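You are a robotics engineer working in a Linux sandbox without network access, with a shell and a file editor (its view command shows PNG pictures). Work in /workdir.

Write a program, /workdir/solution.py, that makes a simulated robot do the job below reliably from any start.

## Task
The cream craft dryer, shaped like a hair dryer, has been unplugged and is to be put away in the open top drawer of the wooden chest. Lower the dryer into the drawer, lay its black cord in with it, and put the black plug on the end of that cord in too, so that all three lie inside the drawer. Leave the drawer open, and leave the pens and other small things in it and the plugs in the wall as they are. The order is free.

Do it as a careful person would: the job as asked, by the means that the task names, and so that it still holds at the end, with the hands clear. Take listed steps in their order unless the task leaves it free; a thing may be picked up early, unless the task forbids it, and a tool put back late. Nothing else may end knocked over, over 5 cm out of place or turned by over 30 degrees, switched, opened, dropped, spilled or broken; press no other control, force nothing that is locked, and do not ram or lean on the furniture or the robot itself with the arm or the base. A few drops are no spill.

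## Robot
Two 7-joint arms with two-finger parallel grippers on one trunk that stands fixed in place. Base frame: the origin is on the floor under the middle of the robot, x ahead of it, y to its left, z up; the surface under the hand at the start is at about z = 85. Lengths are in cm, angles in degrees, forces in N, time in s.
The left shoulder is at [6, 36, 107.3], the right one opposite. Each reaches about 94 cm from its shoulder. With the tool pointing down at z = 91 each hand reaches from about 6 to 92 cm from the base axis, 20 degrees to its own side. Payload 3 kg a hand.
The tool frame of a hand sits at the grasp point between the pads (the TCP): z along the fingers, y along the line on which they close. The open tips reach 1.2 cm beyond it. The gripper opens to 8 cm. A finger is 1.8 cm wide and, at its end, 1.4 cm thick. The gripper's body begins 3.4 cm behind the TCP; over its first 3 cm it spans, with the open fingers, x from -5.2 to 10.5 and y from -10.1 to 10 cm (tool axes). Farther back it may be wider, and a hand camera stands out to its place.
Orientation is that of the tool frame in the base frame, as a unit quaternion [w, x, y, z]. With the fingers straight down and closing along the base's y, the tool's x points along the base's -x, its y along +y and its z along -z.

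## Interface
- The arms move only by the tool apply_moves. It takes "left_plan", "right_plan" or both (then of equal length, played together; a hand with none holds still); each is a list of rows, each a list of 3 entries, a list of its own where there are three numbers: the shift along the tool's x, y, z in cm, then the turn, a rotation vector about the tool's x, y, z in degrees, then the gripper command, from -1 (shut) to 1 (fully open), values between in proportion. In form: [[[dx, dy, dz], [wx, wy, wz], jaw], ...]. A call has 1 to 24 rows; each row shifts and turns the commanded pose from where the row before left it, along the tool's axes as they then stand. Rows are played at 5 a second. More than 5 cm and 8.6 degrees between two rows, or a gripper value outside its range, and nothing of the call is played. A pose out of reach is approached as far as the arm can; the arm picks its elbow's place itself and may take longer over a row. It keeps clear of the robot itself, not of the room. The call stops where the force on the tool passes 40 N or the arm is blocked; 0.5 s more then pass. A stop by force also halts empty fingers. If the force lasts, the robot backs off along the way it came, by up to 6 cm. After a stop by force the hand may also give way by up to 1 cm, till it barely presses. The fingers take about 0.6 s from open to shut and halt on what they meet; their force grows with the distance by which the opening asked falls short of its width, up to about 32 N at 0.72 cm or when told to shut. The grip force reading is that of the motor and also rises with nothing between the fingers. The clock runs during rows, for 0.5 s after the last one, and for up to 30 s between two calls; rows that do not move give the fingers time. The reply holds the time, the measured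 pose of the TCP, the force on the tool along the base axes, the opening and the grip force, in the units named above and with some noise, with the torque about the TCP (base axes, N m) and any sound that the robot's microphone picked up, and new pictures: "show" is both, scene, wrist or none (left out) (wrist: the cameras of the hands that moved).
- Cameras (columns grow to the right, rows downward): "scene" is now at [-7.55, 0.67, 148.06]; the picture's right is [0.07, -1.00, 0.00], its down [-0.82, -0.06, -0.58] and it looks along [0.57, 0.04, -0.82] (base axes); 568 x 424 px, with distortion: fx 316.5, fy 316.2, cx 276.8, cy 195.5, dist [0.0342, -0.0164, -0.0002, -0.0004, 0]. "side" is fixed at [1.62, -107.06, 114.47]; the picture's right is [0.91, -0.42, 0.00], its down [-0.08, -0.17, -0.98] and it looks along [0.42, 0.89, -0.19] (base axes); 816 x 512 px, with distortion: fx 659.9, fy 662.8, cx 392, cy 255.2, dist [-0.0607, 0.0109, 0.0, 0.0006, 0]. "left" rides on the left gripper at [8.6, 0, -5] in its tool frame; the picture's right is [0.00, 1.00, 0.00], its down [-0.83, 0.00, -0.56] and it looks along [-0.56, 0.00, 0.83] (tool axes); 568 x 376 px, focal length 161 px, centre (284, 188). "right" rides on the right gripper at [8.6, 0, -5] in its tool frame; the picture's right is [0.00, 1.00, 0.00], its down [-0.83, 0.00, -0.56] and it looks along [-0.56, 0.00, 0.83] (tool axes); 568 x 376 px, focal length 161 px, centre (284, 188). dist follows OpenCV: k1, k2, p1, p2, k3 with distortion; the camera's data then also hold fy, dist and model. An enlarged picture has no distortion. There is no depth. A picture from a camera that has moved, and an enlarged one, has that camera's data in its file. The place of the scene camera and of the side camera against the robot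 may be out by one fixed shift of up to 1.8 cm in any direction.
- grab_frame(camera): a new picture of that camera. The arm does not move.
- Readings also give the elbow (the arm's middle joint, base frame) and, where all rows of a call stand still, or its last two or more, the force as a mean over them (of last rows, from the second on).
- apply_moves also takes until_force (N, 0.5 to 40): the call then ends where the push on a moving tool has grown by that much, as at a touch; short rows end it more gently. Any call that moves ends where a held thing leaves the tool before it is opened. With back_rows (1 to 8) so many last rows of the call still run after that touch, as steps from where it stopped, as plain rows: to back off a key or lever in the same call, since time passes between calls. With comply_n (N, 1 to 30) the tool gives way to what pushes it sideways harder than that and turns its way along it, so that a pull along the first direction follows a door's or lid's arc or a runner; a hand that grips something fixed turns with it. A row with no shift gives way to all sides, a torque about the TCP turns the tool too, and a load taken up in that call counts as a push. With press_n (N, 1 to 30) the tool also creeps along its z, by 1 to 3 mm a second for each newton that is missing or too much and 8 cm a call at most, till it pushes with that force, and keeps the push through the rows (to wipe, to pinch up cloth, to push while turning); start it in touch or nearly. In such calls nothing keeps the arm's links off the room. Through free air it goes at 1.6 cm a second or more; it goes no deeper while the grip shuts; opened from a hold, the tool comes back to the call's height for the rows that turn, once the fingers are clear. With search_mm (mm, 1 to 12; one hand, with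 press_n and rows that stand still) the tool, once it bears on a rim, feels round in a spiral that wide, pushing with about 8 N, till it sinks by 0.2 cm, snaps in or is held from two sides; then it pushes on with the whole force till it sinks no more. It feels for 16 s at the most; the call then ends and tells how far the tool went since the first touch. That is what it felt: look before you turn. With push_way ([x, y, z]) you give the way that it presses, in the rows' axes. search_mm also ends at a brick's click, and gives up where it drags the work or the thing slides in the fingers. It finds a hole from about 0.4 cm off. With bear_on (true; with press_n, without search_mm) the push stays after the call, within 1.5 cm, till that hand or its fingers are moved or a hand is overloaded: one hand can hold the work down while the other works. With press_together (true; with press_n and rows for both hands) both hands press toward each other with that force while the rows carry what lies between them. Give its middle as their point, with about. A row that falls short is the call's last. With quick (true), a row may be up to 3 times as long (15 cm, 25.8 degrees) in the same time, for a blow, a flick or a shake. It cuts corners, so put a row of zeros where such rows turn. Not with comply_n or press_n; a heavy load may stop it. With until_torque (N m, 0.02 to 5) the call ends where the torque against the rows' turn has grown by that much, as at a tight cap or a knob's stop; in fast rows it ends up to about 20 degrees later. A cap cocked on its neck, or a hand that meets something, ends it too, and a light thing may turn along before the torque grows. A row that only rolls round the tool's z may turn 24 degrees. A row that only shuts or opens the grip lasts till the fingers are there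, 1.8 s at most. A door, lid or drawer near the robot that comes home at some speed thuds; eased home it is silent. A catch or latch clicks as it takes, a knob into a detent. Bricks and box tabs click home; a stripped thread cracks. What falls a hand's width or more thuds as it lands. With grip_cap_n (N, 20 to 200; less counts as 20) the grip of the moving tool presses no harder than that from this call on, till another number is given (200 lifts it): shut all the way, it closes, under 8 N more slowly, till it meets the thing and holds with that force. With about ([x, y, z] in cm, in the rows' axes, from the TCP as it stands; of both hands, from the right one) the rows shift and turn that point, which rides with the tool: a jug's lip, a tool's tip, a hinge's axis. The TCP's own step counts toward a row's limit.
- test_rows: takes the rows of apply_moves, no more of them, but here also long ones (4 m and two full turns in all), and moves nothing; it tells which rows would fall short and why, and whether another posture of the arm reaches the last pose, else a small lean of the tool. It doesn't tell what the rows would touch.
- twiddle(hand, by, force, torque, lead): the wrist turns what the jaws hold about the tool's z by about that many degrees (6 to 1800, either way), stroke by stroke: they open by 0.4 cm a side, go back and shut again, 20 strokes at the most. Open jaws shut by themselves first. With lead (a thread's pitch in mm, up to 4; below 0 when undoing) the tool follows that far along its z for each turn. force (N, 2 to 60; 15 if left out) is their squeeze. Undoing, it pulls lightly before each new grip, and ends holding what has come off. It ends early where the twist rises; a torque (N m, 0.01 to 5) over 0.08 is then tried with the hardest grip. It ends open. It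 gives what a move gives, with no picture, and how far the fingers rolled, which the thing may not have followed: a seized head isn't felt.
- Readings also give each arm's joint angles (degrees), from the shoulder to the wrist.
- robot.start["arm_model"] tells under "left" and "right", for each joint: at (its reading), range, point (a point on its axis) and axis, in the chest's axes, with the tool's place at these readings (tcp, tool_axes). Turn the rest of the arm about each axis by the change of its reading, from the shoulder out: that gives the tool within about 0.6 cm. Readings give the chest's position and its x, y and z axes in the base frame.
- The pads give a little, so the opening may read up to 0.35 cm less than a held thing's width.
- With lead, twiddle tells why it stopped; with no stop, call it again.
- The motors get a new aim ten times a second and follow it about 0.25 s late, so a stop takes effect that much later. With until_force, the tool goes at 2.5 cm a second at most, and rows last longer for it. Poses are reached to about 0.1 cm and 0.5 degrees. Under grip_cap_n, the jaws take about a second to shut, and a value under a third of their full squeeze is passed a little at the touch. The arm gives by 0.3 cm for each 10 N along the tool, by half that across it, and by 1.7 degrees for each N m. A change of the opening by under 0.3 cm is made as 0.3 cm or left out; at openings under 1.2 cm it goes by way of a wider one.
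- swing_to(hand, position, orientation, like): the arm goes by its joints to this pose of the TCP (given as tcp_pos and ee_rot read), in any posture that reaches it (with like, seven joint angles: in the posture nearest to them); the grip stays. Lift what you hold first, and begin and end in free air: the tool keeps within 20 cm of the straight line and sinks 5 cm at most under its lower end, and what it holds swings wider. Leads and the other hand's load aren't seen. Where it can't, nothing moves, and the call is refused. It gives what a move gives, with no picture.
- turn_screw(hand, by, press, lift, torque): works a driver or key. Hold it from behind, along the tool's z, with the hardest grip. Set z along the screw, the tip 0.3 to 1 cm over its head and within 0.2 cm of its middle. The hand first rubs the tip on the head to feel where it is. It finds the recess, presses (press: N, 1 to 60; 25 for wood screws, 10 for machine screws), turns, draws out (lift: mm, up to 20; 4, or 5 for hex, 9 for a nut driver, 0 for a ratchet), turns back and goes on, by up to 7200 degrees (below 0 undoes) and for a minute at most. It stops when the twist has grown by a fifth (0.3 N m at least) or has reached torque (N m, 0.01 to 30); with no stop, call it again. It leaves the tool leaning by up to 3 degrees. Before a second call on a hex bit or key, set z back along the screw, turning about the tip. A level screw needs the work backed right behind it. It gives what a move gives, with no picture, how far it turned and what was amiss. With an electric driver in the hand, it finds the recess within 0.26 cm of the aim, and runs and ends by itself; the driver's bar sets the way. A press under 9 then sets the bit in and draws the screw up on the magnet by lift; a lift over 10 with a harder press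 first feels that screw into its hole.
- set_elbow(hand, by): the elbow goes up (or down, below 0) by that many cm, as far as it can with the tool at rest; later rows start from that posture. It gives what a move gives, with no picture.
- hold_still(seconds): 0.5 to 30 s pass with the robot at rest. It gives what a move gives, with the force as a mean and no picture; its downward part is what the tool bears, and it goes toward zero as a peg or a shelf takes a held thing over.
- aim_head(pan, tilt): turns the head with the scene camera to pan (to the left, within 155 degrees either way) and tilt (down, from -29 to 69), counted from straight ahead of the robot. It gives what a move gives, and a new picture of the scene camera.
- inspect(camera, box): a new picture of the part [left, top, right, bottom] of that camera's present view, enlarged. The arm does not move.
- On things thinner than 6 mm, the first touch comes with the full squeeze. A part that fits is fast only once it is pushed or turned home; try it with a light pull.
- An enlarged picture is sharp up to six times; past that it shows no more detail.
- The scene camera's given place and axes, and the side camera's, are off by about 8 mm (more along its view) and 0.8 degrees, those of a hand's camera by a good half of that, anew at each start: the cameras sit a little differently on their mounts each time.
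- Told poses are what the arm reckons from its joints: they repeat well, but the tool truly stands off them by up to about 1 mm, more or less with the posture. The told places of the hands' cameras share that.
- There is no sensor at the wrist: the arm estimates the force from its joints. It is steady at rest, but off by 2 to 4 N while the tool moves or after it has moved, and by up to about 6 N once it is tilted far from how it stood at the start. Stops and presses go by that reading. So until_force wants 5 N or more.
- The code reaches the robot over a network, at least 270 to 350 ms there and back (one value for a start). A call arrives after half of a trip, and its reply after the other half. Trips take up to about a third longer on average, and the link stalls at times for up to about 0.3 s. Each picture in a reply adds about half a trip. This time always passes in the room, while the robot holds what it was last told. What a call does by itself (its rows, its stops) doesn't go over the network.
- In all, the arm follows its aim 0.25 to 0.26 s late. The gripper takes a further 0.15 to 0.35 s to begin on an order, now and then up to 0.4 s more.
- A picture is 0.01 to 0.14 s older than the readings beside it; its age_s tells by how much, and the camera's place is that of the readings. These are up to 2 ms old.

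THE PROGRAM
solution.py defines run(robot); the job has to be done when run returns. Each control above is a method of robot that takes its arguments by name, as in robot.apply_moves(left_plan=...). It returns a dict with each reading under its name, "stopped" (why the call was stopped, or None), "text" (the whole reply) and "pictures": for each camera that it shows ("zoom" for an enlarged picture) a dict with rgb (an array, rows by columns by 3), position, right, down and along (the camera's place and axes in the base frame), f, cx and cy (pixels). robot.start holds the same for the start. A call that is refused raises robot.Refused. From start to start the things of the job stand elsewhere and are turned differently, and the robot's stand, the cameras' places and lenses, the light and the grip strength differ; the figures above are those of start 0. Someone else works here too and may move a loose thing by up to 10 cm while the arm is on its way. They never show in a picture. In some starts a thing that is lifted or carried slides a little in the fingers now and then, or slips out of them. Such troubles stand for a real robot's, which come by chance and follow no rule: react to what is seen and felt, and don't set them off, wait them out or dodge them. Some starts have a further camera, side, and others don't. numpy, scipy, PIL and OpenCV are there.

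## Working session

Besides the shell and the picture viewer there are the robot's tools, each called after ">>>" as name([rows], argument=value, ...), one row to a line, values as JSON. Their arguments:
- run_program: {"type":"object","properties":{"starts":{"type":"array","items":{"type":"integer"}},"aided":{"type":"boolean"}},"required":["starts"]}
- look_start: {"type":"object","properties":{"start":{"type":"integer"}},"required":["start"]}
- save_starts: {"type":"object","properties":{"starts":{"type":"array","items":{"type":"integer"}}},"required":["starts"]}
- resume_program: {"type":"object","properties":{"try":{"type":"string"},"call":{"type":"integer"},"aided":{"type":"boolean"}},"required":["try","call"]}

Start 0 reads:
t: 0.0
left_tcp_pos: [57.36, 25.63, 109.98]
left_ee_rot: [0.0, 0.0, 1.0, 0.0]
left_ft_force: [0.0, 0.0, 0.0]
left_moment: [0.0, 0.0, 0.0]
left_width: 8.02
left_finger_force: 0.0
left_joint angles: [6.8, -5.3, 4.4, 120.4, 0.5, 64.9, 11.0]
left_elbow: [11.19, 34.71, 139.5]
right_tcp_pos: [56.37, -25.83, 104.14]
right_ee_rot: [0.0, 0.0, 1.0, 0.0]
right_ft_force: [0.0, 0.0, 0.0]
right_moment: [0.0, 0.0, 0.0]
right_width: 8.02
right_finger_force: 0.1
right_joint angles: [6.3, -3.9, 5.1, 127.7, 0.4, 56.2, 11.1]
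right_elbow: [12.01, -34.59, 139.39]
chest position: [0.0, -0.0, 107.31]
chest axes: [[1.0, 0.0, 0.0], [0.0, 1.0, 0.0], [0.0, 0.0, 1.0]]
head pan, tilt: [4.3, 54.8]
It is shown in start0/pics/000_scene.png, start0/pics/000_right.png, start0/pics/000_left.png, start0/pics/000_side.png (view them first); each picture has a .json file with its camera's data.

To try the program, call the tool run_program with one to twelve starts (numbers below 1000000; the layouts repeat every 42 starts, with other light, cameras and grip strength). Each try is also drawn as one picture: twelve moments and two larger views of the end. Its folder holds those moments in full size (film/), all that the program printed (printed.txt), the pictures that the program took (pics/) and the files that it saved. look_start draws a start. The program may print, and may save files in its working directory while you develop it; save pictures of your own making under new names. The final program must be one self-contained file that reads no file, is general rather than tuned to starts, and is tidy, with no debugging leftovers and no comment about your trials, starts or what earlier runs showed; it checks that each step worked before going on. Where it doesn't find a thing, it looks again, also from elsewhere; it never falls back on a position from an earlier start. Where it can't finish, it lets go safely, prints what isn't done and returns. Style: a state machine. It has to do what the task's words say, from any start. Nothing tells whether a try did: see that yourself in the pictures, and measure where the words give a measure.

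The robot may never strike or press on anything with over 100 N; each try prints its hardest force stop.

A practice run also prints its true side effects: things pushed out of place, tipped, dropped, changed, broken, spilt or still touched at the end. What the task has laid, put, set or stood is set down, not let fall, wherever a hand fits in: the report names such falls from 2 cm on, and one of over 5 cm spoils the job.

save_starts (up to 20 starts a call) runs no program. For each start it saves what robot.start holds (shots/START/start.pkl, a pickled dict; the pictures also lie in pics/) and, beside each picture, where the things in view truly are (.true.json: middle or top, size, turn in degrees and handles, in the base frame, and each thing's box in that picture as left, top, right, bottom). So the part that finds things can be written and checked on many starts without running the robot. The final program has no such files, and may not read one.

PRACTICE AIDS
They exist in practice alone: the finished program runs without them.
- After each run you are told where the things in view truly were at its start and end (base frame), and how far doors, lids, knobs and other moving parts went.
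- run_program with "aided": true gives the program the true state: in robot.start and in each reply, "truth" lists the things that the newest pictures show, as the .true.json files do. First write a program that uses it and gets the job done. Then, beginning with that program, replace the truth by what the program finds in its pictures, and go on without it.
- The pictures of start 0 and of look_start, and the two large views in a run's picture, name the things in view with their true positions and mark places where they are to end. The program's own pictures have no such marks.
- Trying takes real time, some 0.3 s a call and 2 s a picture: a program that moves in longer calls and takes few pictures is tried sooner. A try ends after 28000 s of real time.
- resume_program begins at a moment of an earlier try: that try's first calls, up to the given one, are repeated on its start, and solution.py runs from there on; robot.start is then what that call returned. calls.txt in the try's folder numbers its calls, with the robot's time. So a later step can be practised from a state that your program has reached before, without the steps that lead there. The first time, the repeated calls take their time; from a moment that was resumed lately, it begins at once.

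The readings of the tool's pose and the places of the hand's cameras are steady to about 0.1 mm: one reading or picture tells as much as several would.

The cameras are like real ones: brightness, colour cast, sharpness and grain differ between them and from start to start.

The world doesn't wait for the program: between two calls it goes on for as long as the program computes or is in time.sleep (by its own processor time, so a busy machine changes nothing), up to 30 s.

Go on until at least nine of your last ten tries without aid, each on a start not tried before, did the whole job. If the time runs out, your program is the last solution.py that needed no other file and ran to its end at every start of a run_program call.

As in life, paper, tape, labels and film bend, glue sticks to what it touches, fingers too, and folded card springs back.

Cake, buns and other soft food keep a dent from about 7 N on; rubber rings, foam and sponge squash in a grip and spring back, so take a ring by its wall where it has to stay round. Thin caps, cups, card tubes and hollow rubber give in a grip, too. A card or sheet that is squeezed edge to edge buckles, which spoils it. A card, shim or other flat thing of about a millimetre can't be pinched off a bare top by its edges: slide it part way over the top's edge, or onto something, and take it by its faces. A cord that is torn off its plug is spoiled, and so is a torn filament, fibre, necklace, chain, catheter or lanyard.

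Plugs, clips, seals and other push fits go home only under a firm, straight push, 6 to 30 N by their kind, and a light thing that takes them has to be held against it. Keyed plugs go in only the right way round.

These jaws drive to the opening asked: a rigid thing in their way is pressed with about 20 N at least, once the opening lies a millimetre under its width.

```bash
cd /workdir; ls -laR . | head -50; cat start0/pics/*.json; nproc; free -g; python3 -V; python3 -c "import cv2, scipy, numpy; print(cv2.__version__, scipy.__version__, numpy.__version__)"; pip list 2>/dev/null
```

```text
.:
total 16
drwxr-xr-x  4 agent agent 4096 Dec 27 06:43 .
drwxr-xr-x 22 root  root  4096 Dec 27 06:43 ..
drwxr-xr-x  2 agent agent 4096 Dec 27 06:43 pics
drwxr-xr-x  3 agent agent 4096 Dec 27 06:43 start0

./pics:
total 8
drwxr-xr-x 2 agent agent 4096 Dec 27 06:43 .
drwxr-xr-x 4 agent agent 4096 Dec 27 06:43 ..

./start0:
total 12
drwxr-xr-x 3 agent agent 4096 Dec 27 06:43 .
drwxr-xr-x 4 agent agent 4096 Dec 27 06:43 ..
drwxr-xr-x 2 agent agent 4096 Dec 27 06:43 pics

./start0/pics:
total 1408
drwxr-xr-x 2 agent agent   4096 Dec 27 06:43 .
drwxr-xr-x 3 agent agent   4096 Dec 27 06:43 ..
-rw-r--r-- 1 agent agent    192 Jan  1  1970 000_left.json
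-rw-r--r-- 1 agent agent 269836 Jan  1  1970 000_left.png
-rw-r--r-- 1 agent agent    196 Jan  1  1970 000_right.json
-rw-r--r-- 1 agent agent 333143 Jan  1  1970 000_right.png
-rw-r--r-- 1 agent agent    274 Jan  1  1970 000_scene.json
-rw-r--r-- 1 agent agent 298652 Jan  1  1970 000_scene.png
-rw-r--r-- 1 agent agent    272 Jan  1  1970 000_side.json
-rw-r--r-- 1 agent agent 508229 Jan  1  1970 000_side.png
{"position": [48.8, 25.7, 115.1], "right": [0.0016, 1.0, -0.0022], "down": [0.8272, -0.0001, 0.5619], "along": [0.5619, -0.0027, -0.8272], "f": 161.3, "cx": 284.0, "cy": 188.0, "age_s": 0.025}{"position": [47.75, -25.79, 109.17], "right": [0.0013, 1.0, -0.0016], "down": [0.8276, -0.0001, 0.5613], "along": [0.5613, -0.0021, -0.8276], "f": 161.3, "cx": 284.0, "cy": 188.0, "age_s": 0.036}{"position": [-7.55, 0.67, 148.06], "right": [0.075, -0.9972, 0.0], "down": [-0.8151, -0.0613, -0.5761], "along": [0.5745, 0.0432, -0.8174], "f": 316.5, "cx": 276.8, "cy": 195.5, "fy": 316.2, "dist": [0.0342, -0.0164, -0.0002, -0.0004, 0], "model": "radial", "age_s": 0.048}{"position": [1.62, -107.06, 114.47], "right": [0.9052, -0.4249, 0.0], "down": [-0.0787, -0.1677, -0.9827], "along": [0.4176, 0.8896, -0.1852], "f": 659.9, "cx": 392.0, "cy": 255.2, "fy": 662.8, "dist": [-0.0607, 0.0109, 0.0, 0.0006, 0], "model": "radial", "age_s": 0.103}2
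               total        used        free      shared  buff/cache   available
Mem:               3           0           3           0           0           3
Swap:              0           0           0
Python 3.13.15
4.12.0 1.16.1 2.3.5
```

View /workdir/start0/pics/000_scene.png

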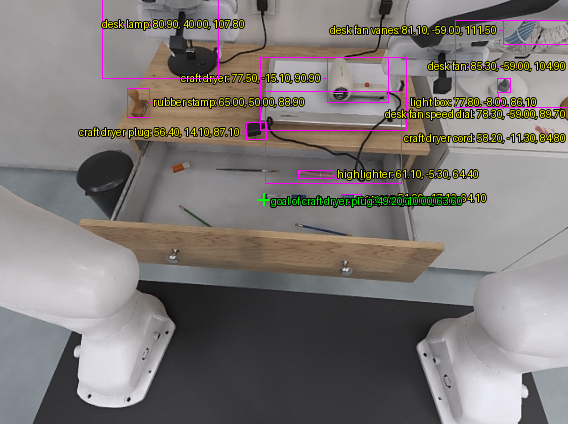

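View /workdir/start0/pics/000_right.png

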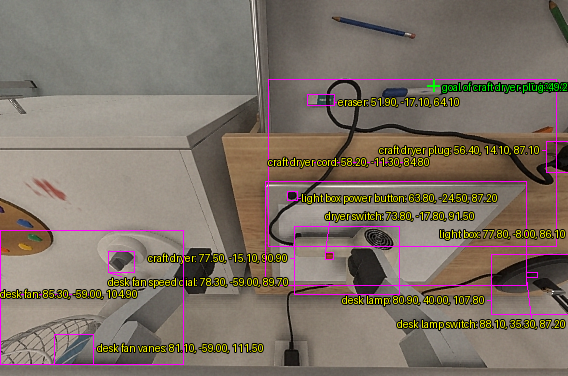

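View /workdir/start0/pics/000_left.png

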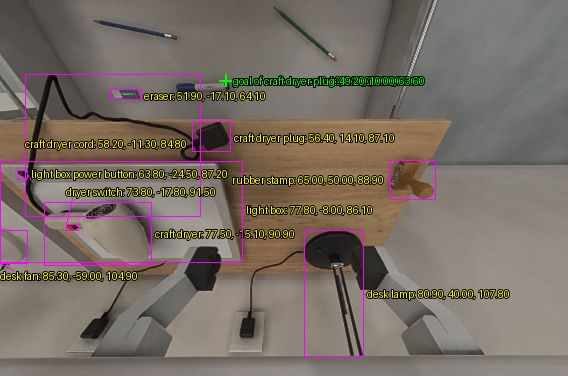

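View /workdir/start0/pics/000_side.png

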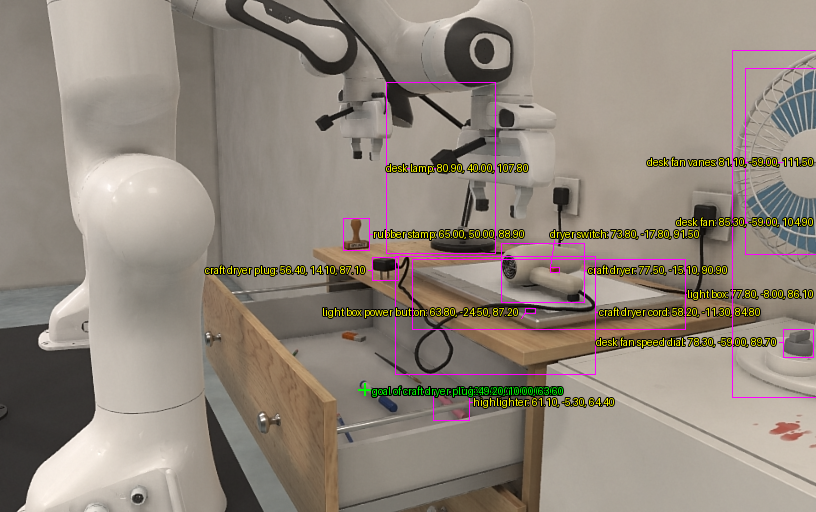

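>>> save_starts(starts=[0,1,2,3,4,5,6,7,8,9,10,11,12,13,14,15,16,17,18,19])

```text
shots/0: start.pkl, pics/000_scene.true.json, pics/000_right.true.json, pics/000_left.true.json, pics/000_side.true.json
shots/1: start.pkl, pics/000_scene.true.json, pics/000_right.true.json, pics/000_left.true.json, pics/000_side.true.json
shots/2: start.pkl, pics/000_scene.true.json, pics/000_right.true.json, pics/000_left.true.json, pics/000_side.true.json
shots/3: start.pkl, pics/000_scene.true.json, pics/000_right.true.json, pics/000_left.true.json, pics/000_side.true.json
shots/4: start.pkl, pics/000_scene.true.json, pics/000_right.true.json, pics/000_left.true.json, pics/000_side.true.json
shots/5: start.pkl, pics/000_scene.true.json, pics/000_right.true.json, pics/000_left.true.json, pics/000_side.true.json
shots/6: start.pkl, pics/000_scene.true.json, pics/000_right.true.json, pics/000_left.true.json, pics/000_side.true.json
shots/7: start.pkl, pics/000_scene.true.json, pics/000_right.true.json, pics/000_left.true.json, pics/000_side.true.json
shots/8: start.pkl, pics/000_scene.true.json, pics/000_right.true.json, pics/000_left.true.json, pics/000_side.true.json
shots/9: start.pkl, pics/000_scene.true.json, pics/000_right.true.json, pics/000_left.true.json, pics/000_side.true.json
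shots/10: start.pkl, pics/000_scene.true.json, pics/000_right.true.json, pics/000_left.true.json, pics/000_side.true.json
shots/11: start.pkl, pics/000_scene.true.json, pics/000_right.true.json, pics/000_left.true.json, pics/000_side.true.json
shots/12: start.pkl, pics/000_scene.true.json, pics/000_right.true.json, pics/000_left.true.json, pics/000_side.true.json
shots/13: start.pkl, pics/000_scene.true.json, pics/000_right.true.json, pics/000_left.true.json, pics/000_side.true.json
shots/14: start.pkl, pics/000_scene.true.json, pics/000_right.true.json, pics/000_left.true.json, pics/000_side.true.json
shots/15: start.pkl, pics/000_scene.true.json, pics/000_right.true.json, pics/000_left.true.json, pics/000_side.true.json
shots/16: start.pkl, pics/000_scene.true.json, pics/000_right.true.json, pics/000_left.true.json, pics/000_side.true.json
shots/17: start.pkl, pics/000_scene.true.json, pics/000_right.true.json, pics/000_left.true.json, pics/000_side.true.json
shots/18: start.pkl, pics/000_scene.true.json, pics/000_right.true.json, pics/000_left.true.json, pics/000_side.true.json
shots/19: start.pkl, pics/000_scene.true.json, pics/000_right.true.json, pics/000_left.true.json, pics/000_side.true.json
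```

```bash
cd /workdir; ls -R shots/0; cat shots/0/pics/000_scene.true.json; echo; cat shots/0/pics/000_right.true.json; echo; python3 -c "
import pickle
d=pickle.load(open('shots/0/start.pkl','rb'))
for k,v in d.items():
    if k=='pictures':
        for c,p in v.items(): print(c,{a:(b if a!='rgb' else b.shape) for a,b in p.items()})
    else: print(k,':',v)
"
```

```text
shots/0:
pics
start.pkl

shots/0/pics:
000_left.json
000_left.png
000_left.true.json
000_right.json
000_right.png
000_right.true.json
000_scene.json
000_scene.png
000_scene.true.json
000_side.json
000_side.png
000_side.true.json
{"time_s": 0.0, "things": [{"name": "craft dryer", "centre": [77.5, -15.1, 90.9], "size": [15.0, 17.7, 7.4], "yaw": 0.0, "tilt": 0, "foot_top_z": [87.2, 94.6], "box": [327, 57, 388, 102]}, {"name": "top craft chest drawer inside", "top": [49.2, 10.0, 63.6], "size": [78.7, 40.4], "yaw": -90.0}, {"name": "craft dryer cord", "centre": [58.2, -11.3, 84.8], "corners": [[60.0, 10.5, 88.7], [57.3, 11.3, 88.4], [70.0, -28.0, 87.5], [74.3, -27.3, 87.7]], "top_z": 90.1, "box": [265, 91, 401, 183]}, {"name": "craft dryer plug", "centre": [56.4, 14.1, 87.1], "size": [3.6, 4.0, 4.3], "yaw": 18.0, "tilt": 3, "foot_top_z": [84.9, 89.4], "box": [246, 122, 266, 139]}, {"name": "light box power button", "centre": [63.8, -24.5, 87.2], "handles": [[63.8, -24.5, 87.4]], "moves": "slides", "axis": [0.0, 0.0, -1.0], "now": -0.0, "shut_open": [0.0, 0.2]}, {"name": "dryer switch", "centre": [73.8, -17.8, 91.5], "handles": [[73.8, -17.8, 91.7]], "moves": "slides", "axis": [0.0, 1.0, 0.0], "now": 0.0, "shut_open": [0.0, 1.4]}, {"name": "light box", "centre": [77.8, -8.0, 86.1], "size": [42.0, 32.0, 2.2], "yaw": -90.0, "tilt": 0, "foot_top_z": [85.0, 87.2], "box": [260, 57, 406, 130]}, {"name": "rubber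 stamp", "centre": [65.0, 50.0, 88.9], "size": [6.2, 3.0, 7.8], "yaw": 0.0, "tilt": 0, "foot_top_z": [85.0, 92.8], "box": [127, 88, 149, 117]}, {"name": "desk lamp", "centre": [80.9, 40.0, 107.8], "size": [17.0, 37.4, 45.6], "yaw": -90.0, "tilt": 0, "foot_top_z": [85.0, 130.6], "box": [102, -25, 218, 78]}, {"name": "desk lamp switch", "centre": [88.1, 35.3, 87.2], "handles": [[88.1, 35.3, 87.5]], "moves": "slides", "axis": [0.0, 0.0, -1.0], "now": -0.0, "shut_open": [0.0, 0.2]}, {"name": "eraser", "centre": [51.9, -17.1, 64.1], "size": [6.2, 2.2, 1.2], "yaw": -91.0, "tilt": 0, "foot_top_z": [63.5, 64.7], "box": [341, 194, 361, 202]}, {"name": "desk fan vanes", "centre": [81.1, -59.0, 111.5], "moves": "turns", "axis": [1.0, 0.0, 0.0], "pivot": [83.8, -59.0, 111.5], "now": 0.0, "shut_open": [0.0, 180.0], "box": [503, 20, 586, 44]}, {"name": "desk fan speed dial", "centre": [78.3, -59.0, 89.7], "handles": [[78.3, -59.0, 89.6]], "moves": "turns", "axis": [0.0, 0.0, -1.0], "pivot": [78.3, -59.0, 88.6], "now": 0.0, "shut_open": [0.0, 120.0], "box": [497, 78, 510, 92]}, {"name": "desk fan", "centre": [85.3, -59.0, 104.9], "size": [26.8, 22.0, 39.9], "yaw": -90.0, "tilt": 0, "foot_top_z": [85.0, 124.9], "handles": [[84.8, -59.0, 98.7]], "box": [455, 20, 590, 107]}, {"name": "highlighter", "centre": [61.1, -5.3, 64.4], "size": [12.2, 1.7, 1.7], "yaw": -95.0, "tilt": 0, "foot_top_z": [63.5, 65.3], "box": [298, 170, 333, 178]}]}
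{"time_s": 0.0, "things": [{"name": "craft dryer", "centre": [77.5, -15.1, 90.9], "size": [15.0, 17.7, 7.4], "yaw": 0.0, "tilt": 0, "foot_top_z": [87.2, 94.6], "box": [294, 226, 399, 294]}, {"name": "top craft chest drawer inside", "top": [49.2, 10.0, 63.6], "size": [78.7, 40.4], "yaw": -90.0}, {"name": "craft dryer cord", "centre": [58.2, -11.3, 84.8], "corners": [[60.0, 10.5, 88.7], [57.3, 11.3, 88.4], [70.0, -28.0, 87.5], [74.3, -27.3, 87.7]], "top_z": 90.1, "box": [268, 79, 556, 246]}, {"name": "craft dryer plug", "centre": [56.4, 14.1, 87.1], "size": [3.6, 4.0, 4.3], "yaw": 18.0, "tilt": 3, "foot_top_z": [84.9, 89.4], "box": [546, 141, 568, 172]}, {"name": "light box power button", "centre": [63.8, -24.5, 87.2], "handles": [[63.8, -24.5, 87.4]], "moves": "slides", "axis": [0.0, 0.0, -1.0], "now": -0.0, "shut_open": [0.0, 0.2], "box": [287, 191, 297, 200]}, {"name": "dryer switch", "centre": [73.8, -17.8, 91.5], "handles": [[73.8, -17.8, 91.7]], "moves": "slides", "axis": [0.0, 1.0, 0.0], "now": 0.0, "shut_open": [0.0, 1.4], "box": [325, 252, 333, 259]}, {"name": "light box", "centre": [77.8, -8.0, 86.1], "size": [42.0, 32.0, 2.2], "yaw": -90.0, "tilt": 0, "foot_top_z": [85.0, 87.2], "box": [265, 181, 526, 285]}, {"name": "rubber stamp", "centre": [65.0, 50.0, 88.9], "size": [6.2, 3.0, 7.8], "yaw": 0.0, "tilt": 0, "foot_top_z": [85.0, 92.8]}, {"name": "desk lamp", "centre": [80.9, 40.0, 107.8], "size": [17.0, 37.4, 45.6], "yaw": -90.0, "tilt": 0, "foot_top_z": [85.0, 130.6], "box": [491, 254, 568, 314]}, {"name": "desk lamp switch", "centre": [88.1, 35.3, 87.2], "handles": [[88.1, 35.3, 87.5]], "moves": "slides", "axis": [0.0, 0.0, -1.0], "now": -0.0, "shut_open": [0.0, 0.2], "box": [526, 272, 537, 277]}, {"name": "eraser", "centre": [51.9, -17.1, 64.1], "size": [6.2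, 2.2, 1.2], "yaw": -91.0, "tilt": 0, "foot_top_z": [63.5, 64.7], "box": [307, 94, 334, 105]}, {"name": "desk fan vanes", "centre": [81.1, -59.0, 111.5], "moves": "turns", "axis": [1.0, 0.0, 0.0], "pivot": [83.8, -59.0, 111.5], "now": 0.0, "shut_open": [0.0, 180.0], "box": [54, 334, 93, 364]}, {"name": "desk fan speed dial", "centre": [78.3, -59.0, 89.7], "handles": [[78.3, -59.0, 89.6]], "moves": "turns", "axis": [0.0, 0.0, -1.0], "pivot": [78.3, -59.0, 88.6], "now": 0.0, "shut_open": [0.0, 120.0], "box": [108, 251, 134, 272]}, {"name": "desk fan", "centre": [85.3, -59.0, 104.9], "size": [26.8, 22.0, 39.9], "yaw": -90.0, "tilt": 0, "foot_top_z": [85.0, 124.9], "handles": [[84.8, -59.0, 98.7]], "box": [0, 230, 183, 364]}, {"name": "highlighter", "centre": [61.1, -5.3, 64.4], "size": [12.2, 1.7, 1.7], "yaw": -95.0, "tilt": 0, "foot_top_z": [63.5, 65.3]}]}
stopped : None
text : t: 0.0
left_tcp_pos: [57.36, 25.63, 109.98]
left_ee_rot: [0.0, 0.0, 1.0, 0.0]
left_ft_force: [0.0, 0.0, 0.0]
left_moment: [0.0, 0.0, 0.0]
left_width: 8.02
left_finger_force: 0.0
left_joint angles: [6.8, -5.3, 4.4, 120.4, 0.5, 64.9, 11.0]
left_elbow: [11.19, 34.71, 139.5]
right_tcp_pos: [56.37, -25.83, 104.14]
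right_ee_rot: [0.0, 0.0, 1.0, 0.0]
right_ft_force: [0.0, 0.0, 0.0]
right_moment: [0.0, 0.0, 0.0]
right_width: 8.02
right_finger_force: 0.1
right_joint angles: [6.3, -3.9, 5.1, 127.7, 0.4, 56.2, 11.1]
right_elbow: [12.01, -34.59, 139.39]
chest position: [0.0, -0.0, 107.31]
chest axes: [[1.0, 0.0, 0.0], [0.0, 1.0, 0.0], [0.0, 0.0, 1.0]]
head pan, tilt: [4.3, 54.8]
t : 0.0
left_tcp_pos : [57.36, 25.63, 109.98]
left_ee_rot : [0.0, 0.0, 1.0, 0.0]
left_ft_force : [0.0, 0.0, 0.0]
left_moment : [0.0, 0.0, 0.0]
left_width : 8.02
left_finger_force : 0.0
left_joint angles : [6.8, -5.3, 4.4, 120.4, 0.5, 64.9, 11.0]
left_elbow : [11.19, 34.71, 139.5]
right_tcp_pos : [56.37, -25.83, 104.14]
right_ee_rot : [0.0, 0.0, 1.0, 0.0]
right_ft_force : [0.0, 0.0, 0.0]
right_moment : [0.0, 0.0, 0.0]
right_width : 8.02
right_finger_force : 0.1
right_joint angles : [6.3, -3.9, 5.1, 127.7, 0.4, 56.2, 11.1]
right_elbow : [12.01, -34.59, 139.39]
chest position : [0.0, -0.0, 107.31]
chest axes : [[1.0, 0.0, 0.0], [0.0, 1.0, 0.0], [0.0, 0.0, 1.0]]
head pan, tilt : [4.3, 54.8]
scene {'position': array([ -7.55,   0.67, 148.06]), 'right': array([ 0.075 , -0.9972,  0.    ]), 'down': array([-0.8151, -0.0613, -0.5761]), 'along': array([ 0.5745,  0.0432, -0.8174]), 'f': 316.5, 'cx': 276.8, 'cy': 195.5, 'fy': 316.2, 'dist': array([ 0.0342, -0.0164, -0.0002, -0.0004,  0.    ]), 'model': 'radial', 'age_s': 0.048, 'rgb': (424, 568, 3)}
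right {'position': array([ 47.75, -25.79, 109.17]), 'right': array([ 0.0013,  1.    , -0.0016]), 'down': array([ 8.276e-01, -1.000e-04,  5.613e-01]), 'along': array([ 0.5613, -0.0021, -0.8276]), 'f': 161.3, 'cx': 284.0, 'cy': 188.0, 'age_s': 0.036, 'rgb': (376, 568, 3)}
left {'position': array([ 48.8,  25.7, 115.1]), 'right': array([ 0.0016,  1.    , -0.0022]), 'down': array([ 8.272e-01, -1.000e-04,  5.619e-01]), 'along': array([ 0.5619, -0.0027, -0.8272]), 'f': 161.3, 'cx': 284.0, 'cy': 188.0, 'age_s': 0.025, 'rgb': (376, 568, 3)}
side {'position': array([   1.62, -107.06,  114.47]), 'right': array([ 0.9052, -0.4249,  0.    ]), 'down': array([-0.0787, -0.1677, -0.9827]), 'along': array([ 0.4176,  0.8896, -0.1852]), 'f': 659.9, 'cx': 392.0, 'cy': 255.2, 'fy': 662.8, 'dist': array([-0.0607,  0.0109,  0.    ,  0.0006,  0.    ]), 'model': 'radial', 'age_s': 0.103, 'rgb': (512, 816, 3)}
arm_model : {'left': {'at': [6.85, -5.26, 4.42, 120.4, 0.47, 64.85, 11.04], 'range': [[-164.0, 164.0], [-99.0, 99.0], [-164.0, 164.0], [6.0, 174.0], [-164.0, 164.0], [-33.0, 179.0], [-209.0, 119.0]], 'point': [[6.0, 36.0, 0.0], [6.0, 36.0, 0.0], [3.12, 36.35, 31.47], [11.18, 34.74, 32.22], [48.72, 27.33, 23.37], [48.72, 27.33, 23.37], [57.36, 25.64, 12.67]], 'axis': [[0.0, 0.0, -1.0], [0.1192, 0.9929, 0.0], [0.0911, -0.0109, -0.9958], [0.1952, 0.9807, 0.0071], [-0.8884, 0.1737, 0.4249], [0.1917, 0.9814, -0.0004], [0.0001, 0.0004, 1.0]], 'slides': [False, False, False, False, False, False, False], 'tcp': [57.36, 25.64, 2.67], 'tool_axes': [[-1.0, 0.0003, 0.0001], [0.0003, 1.0, -0.0004], [-0.0001, -0.0004, -1.0]]}, 'right': {'at': [6.28, -3.85, 5.08, 127.69, 0.42, 56.19, 11.1], 'range': [[-164.0, 164.0], [-99.0, 99.0], [-164.0, 164.0], [6.0, 174.0], [-164.0, 164.0], [-33.0, 179.0], [-209.0, 119.0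]], 'point': [[6.0, -36.0, 0.0], [6.0, -36.0, 0.0], [3.89, -36.23, 31.53], [11.96, -34.61, 32.08], [47.75, -27.52, 17.54], [47.75, -27.52, 17.54], [56.38, -25.82, 6.84]], 'axis': [[0.0, 0.0, 1.0], [-0.1093, 0.994, 0.0], [-0.0668, -0.0073, 0.9977], [-0.1967, 0.9804, -0.0059], [0.8149, 0.1601, -0.557], [-0.1927, 0.9813, 0.0001], [-0.0007, 0.0, -1.0]], 'slides': [False, False, False, False, False, False, False], 'tcp': [56.37, -25.82, -3.16], 'tool_axes': [[-1.0, -0.0002, 0.0007], [-0.0002, 1.0, 0.0], [-0.0007, 0.0, -1.0]]}}
```

>>> save_starts(starts=[20,21,22,23,24,25,26,27,28,29,30,31,32,33,34,35,36,37,38,39])

```text
shots/20: start.pkl, pics/000_scene.true.json, pics/000_right.true.json, pics/000_left.true.json, pics/000_side.true.json
shots/21: start.pkl, pics/000_scene.true.json, pics/000_right.true.json, pics/000_left.true.json, pics/000_side.true.json
shots/22: start.pkl, pics/000_scene.true.json, pics/000_right.true.json, pics/000_left.true.json, pics/000_side.true.json
shots/23: start.pkl, pics/000_scene.true.json, pics/000_right.true.json, pics/000_left.true.json, pics/000_side.true.json
shots/24: start.pkl, pics/000_scene.true.json, pics/000_right.true.json, pics/000_left.true.json, pics/000_side.true.json
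shots/25: start.pkl, pics/000_scene.true.json, pics/000_right.true.json, pics/000_left.true.json, pics/000_side.true.json
shots/26: start.pkl, pics/000_scene.true.json, pics/000_right.true.json, pics/000_left.true.json, pics/000_side.true.json
shots/27: start.pkl, pics/000_scene.true.json, pics/000_right.true.json, pics/000_left.true.json, pics/000_side.true.json
shots/28: start.pkl, pics/000_scene.true.json, pics/000_right.true.json, pics/000_left.true.json, pics/000_side.true.json
shots/29: start.pkl, pics/000_scene.true.json, pics/000_right.true.json, pics/000_left.true.json, pics/000_side.true.json
shots/30: start.pkl, pics/000_scene.true.json, pics/000_right.true.json, pics/000_left.true.json, pics/000_side.true.json
shots/31: start.pkl, pics/000_scene.true.json, pics/000_right.true.json, pics/000_left.true.json, pics/000_side.true.json
shots/32: start.pkl, pics/000_scene.true.json, pics/000_right.true.json, pics/000_left.true.json, pics/000_side.true.json
shots/33: start.pkl, pics/000_scene.true.json, pics/000_right.true.json, pics/000_left.true.json, pics/000_side.true.json
shots/34: start.pkl, pics/000_scene.true.json, pics/000_right.true.json, pics/000_left.true.json, pics/000_side.true.json
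shots/35: start.pkl, pics/000_scene.true.json, pics/000_right.true.json, pics/000_left.true.json, pics/000_side.true.json
shots/36: start.pkl, pics/000_scene.true.json, pics/000_right.true.json, pics/000_left.true.json, pics/000_side.true.json
shots/37: start.pkl, pics/000_scene.true.json, pics/000_right.true.json, pics/000_left.true.json, pics/000_side.true.json
shots/38: start.pkl, pics/000_scene.true.json, pics/000_right.true.json, pics/000_left.true.json, pics/000_side.true.json
shots/39: start.pkl, pics/000_scene.true.json, pics/000_right.true.json, pics/000_left.true.json, pics/000_side.true.json
```

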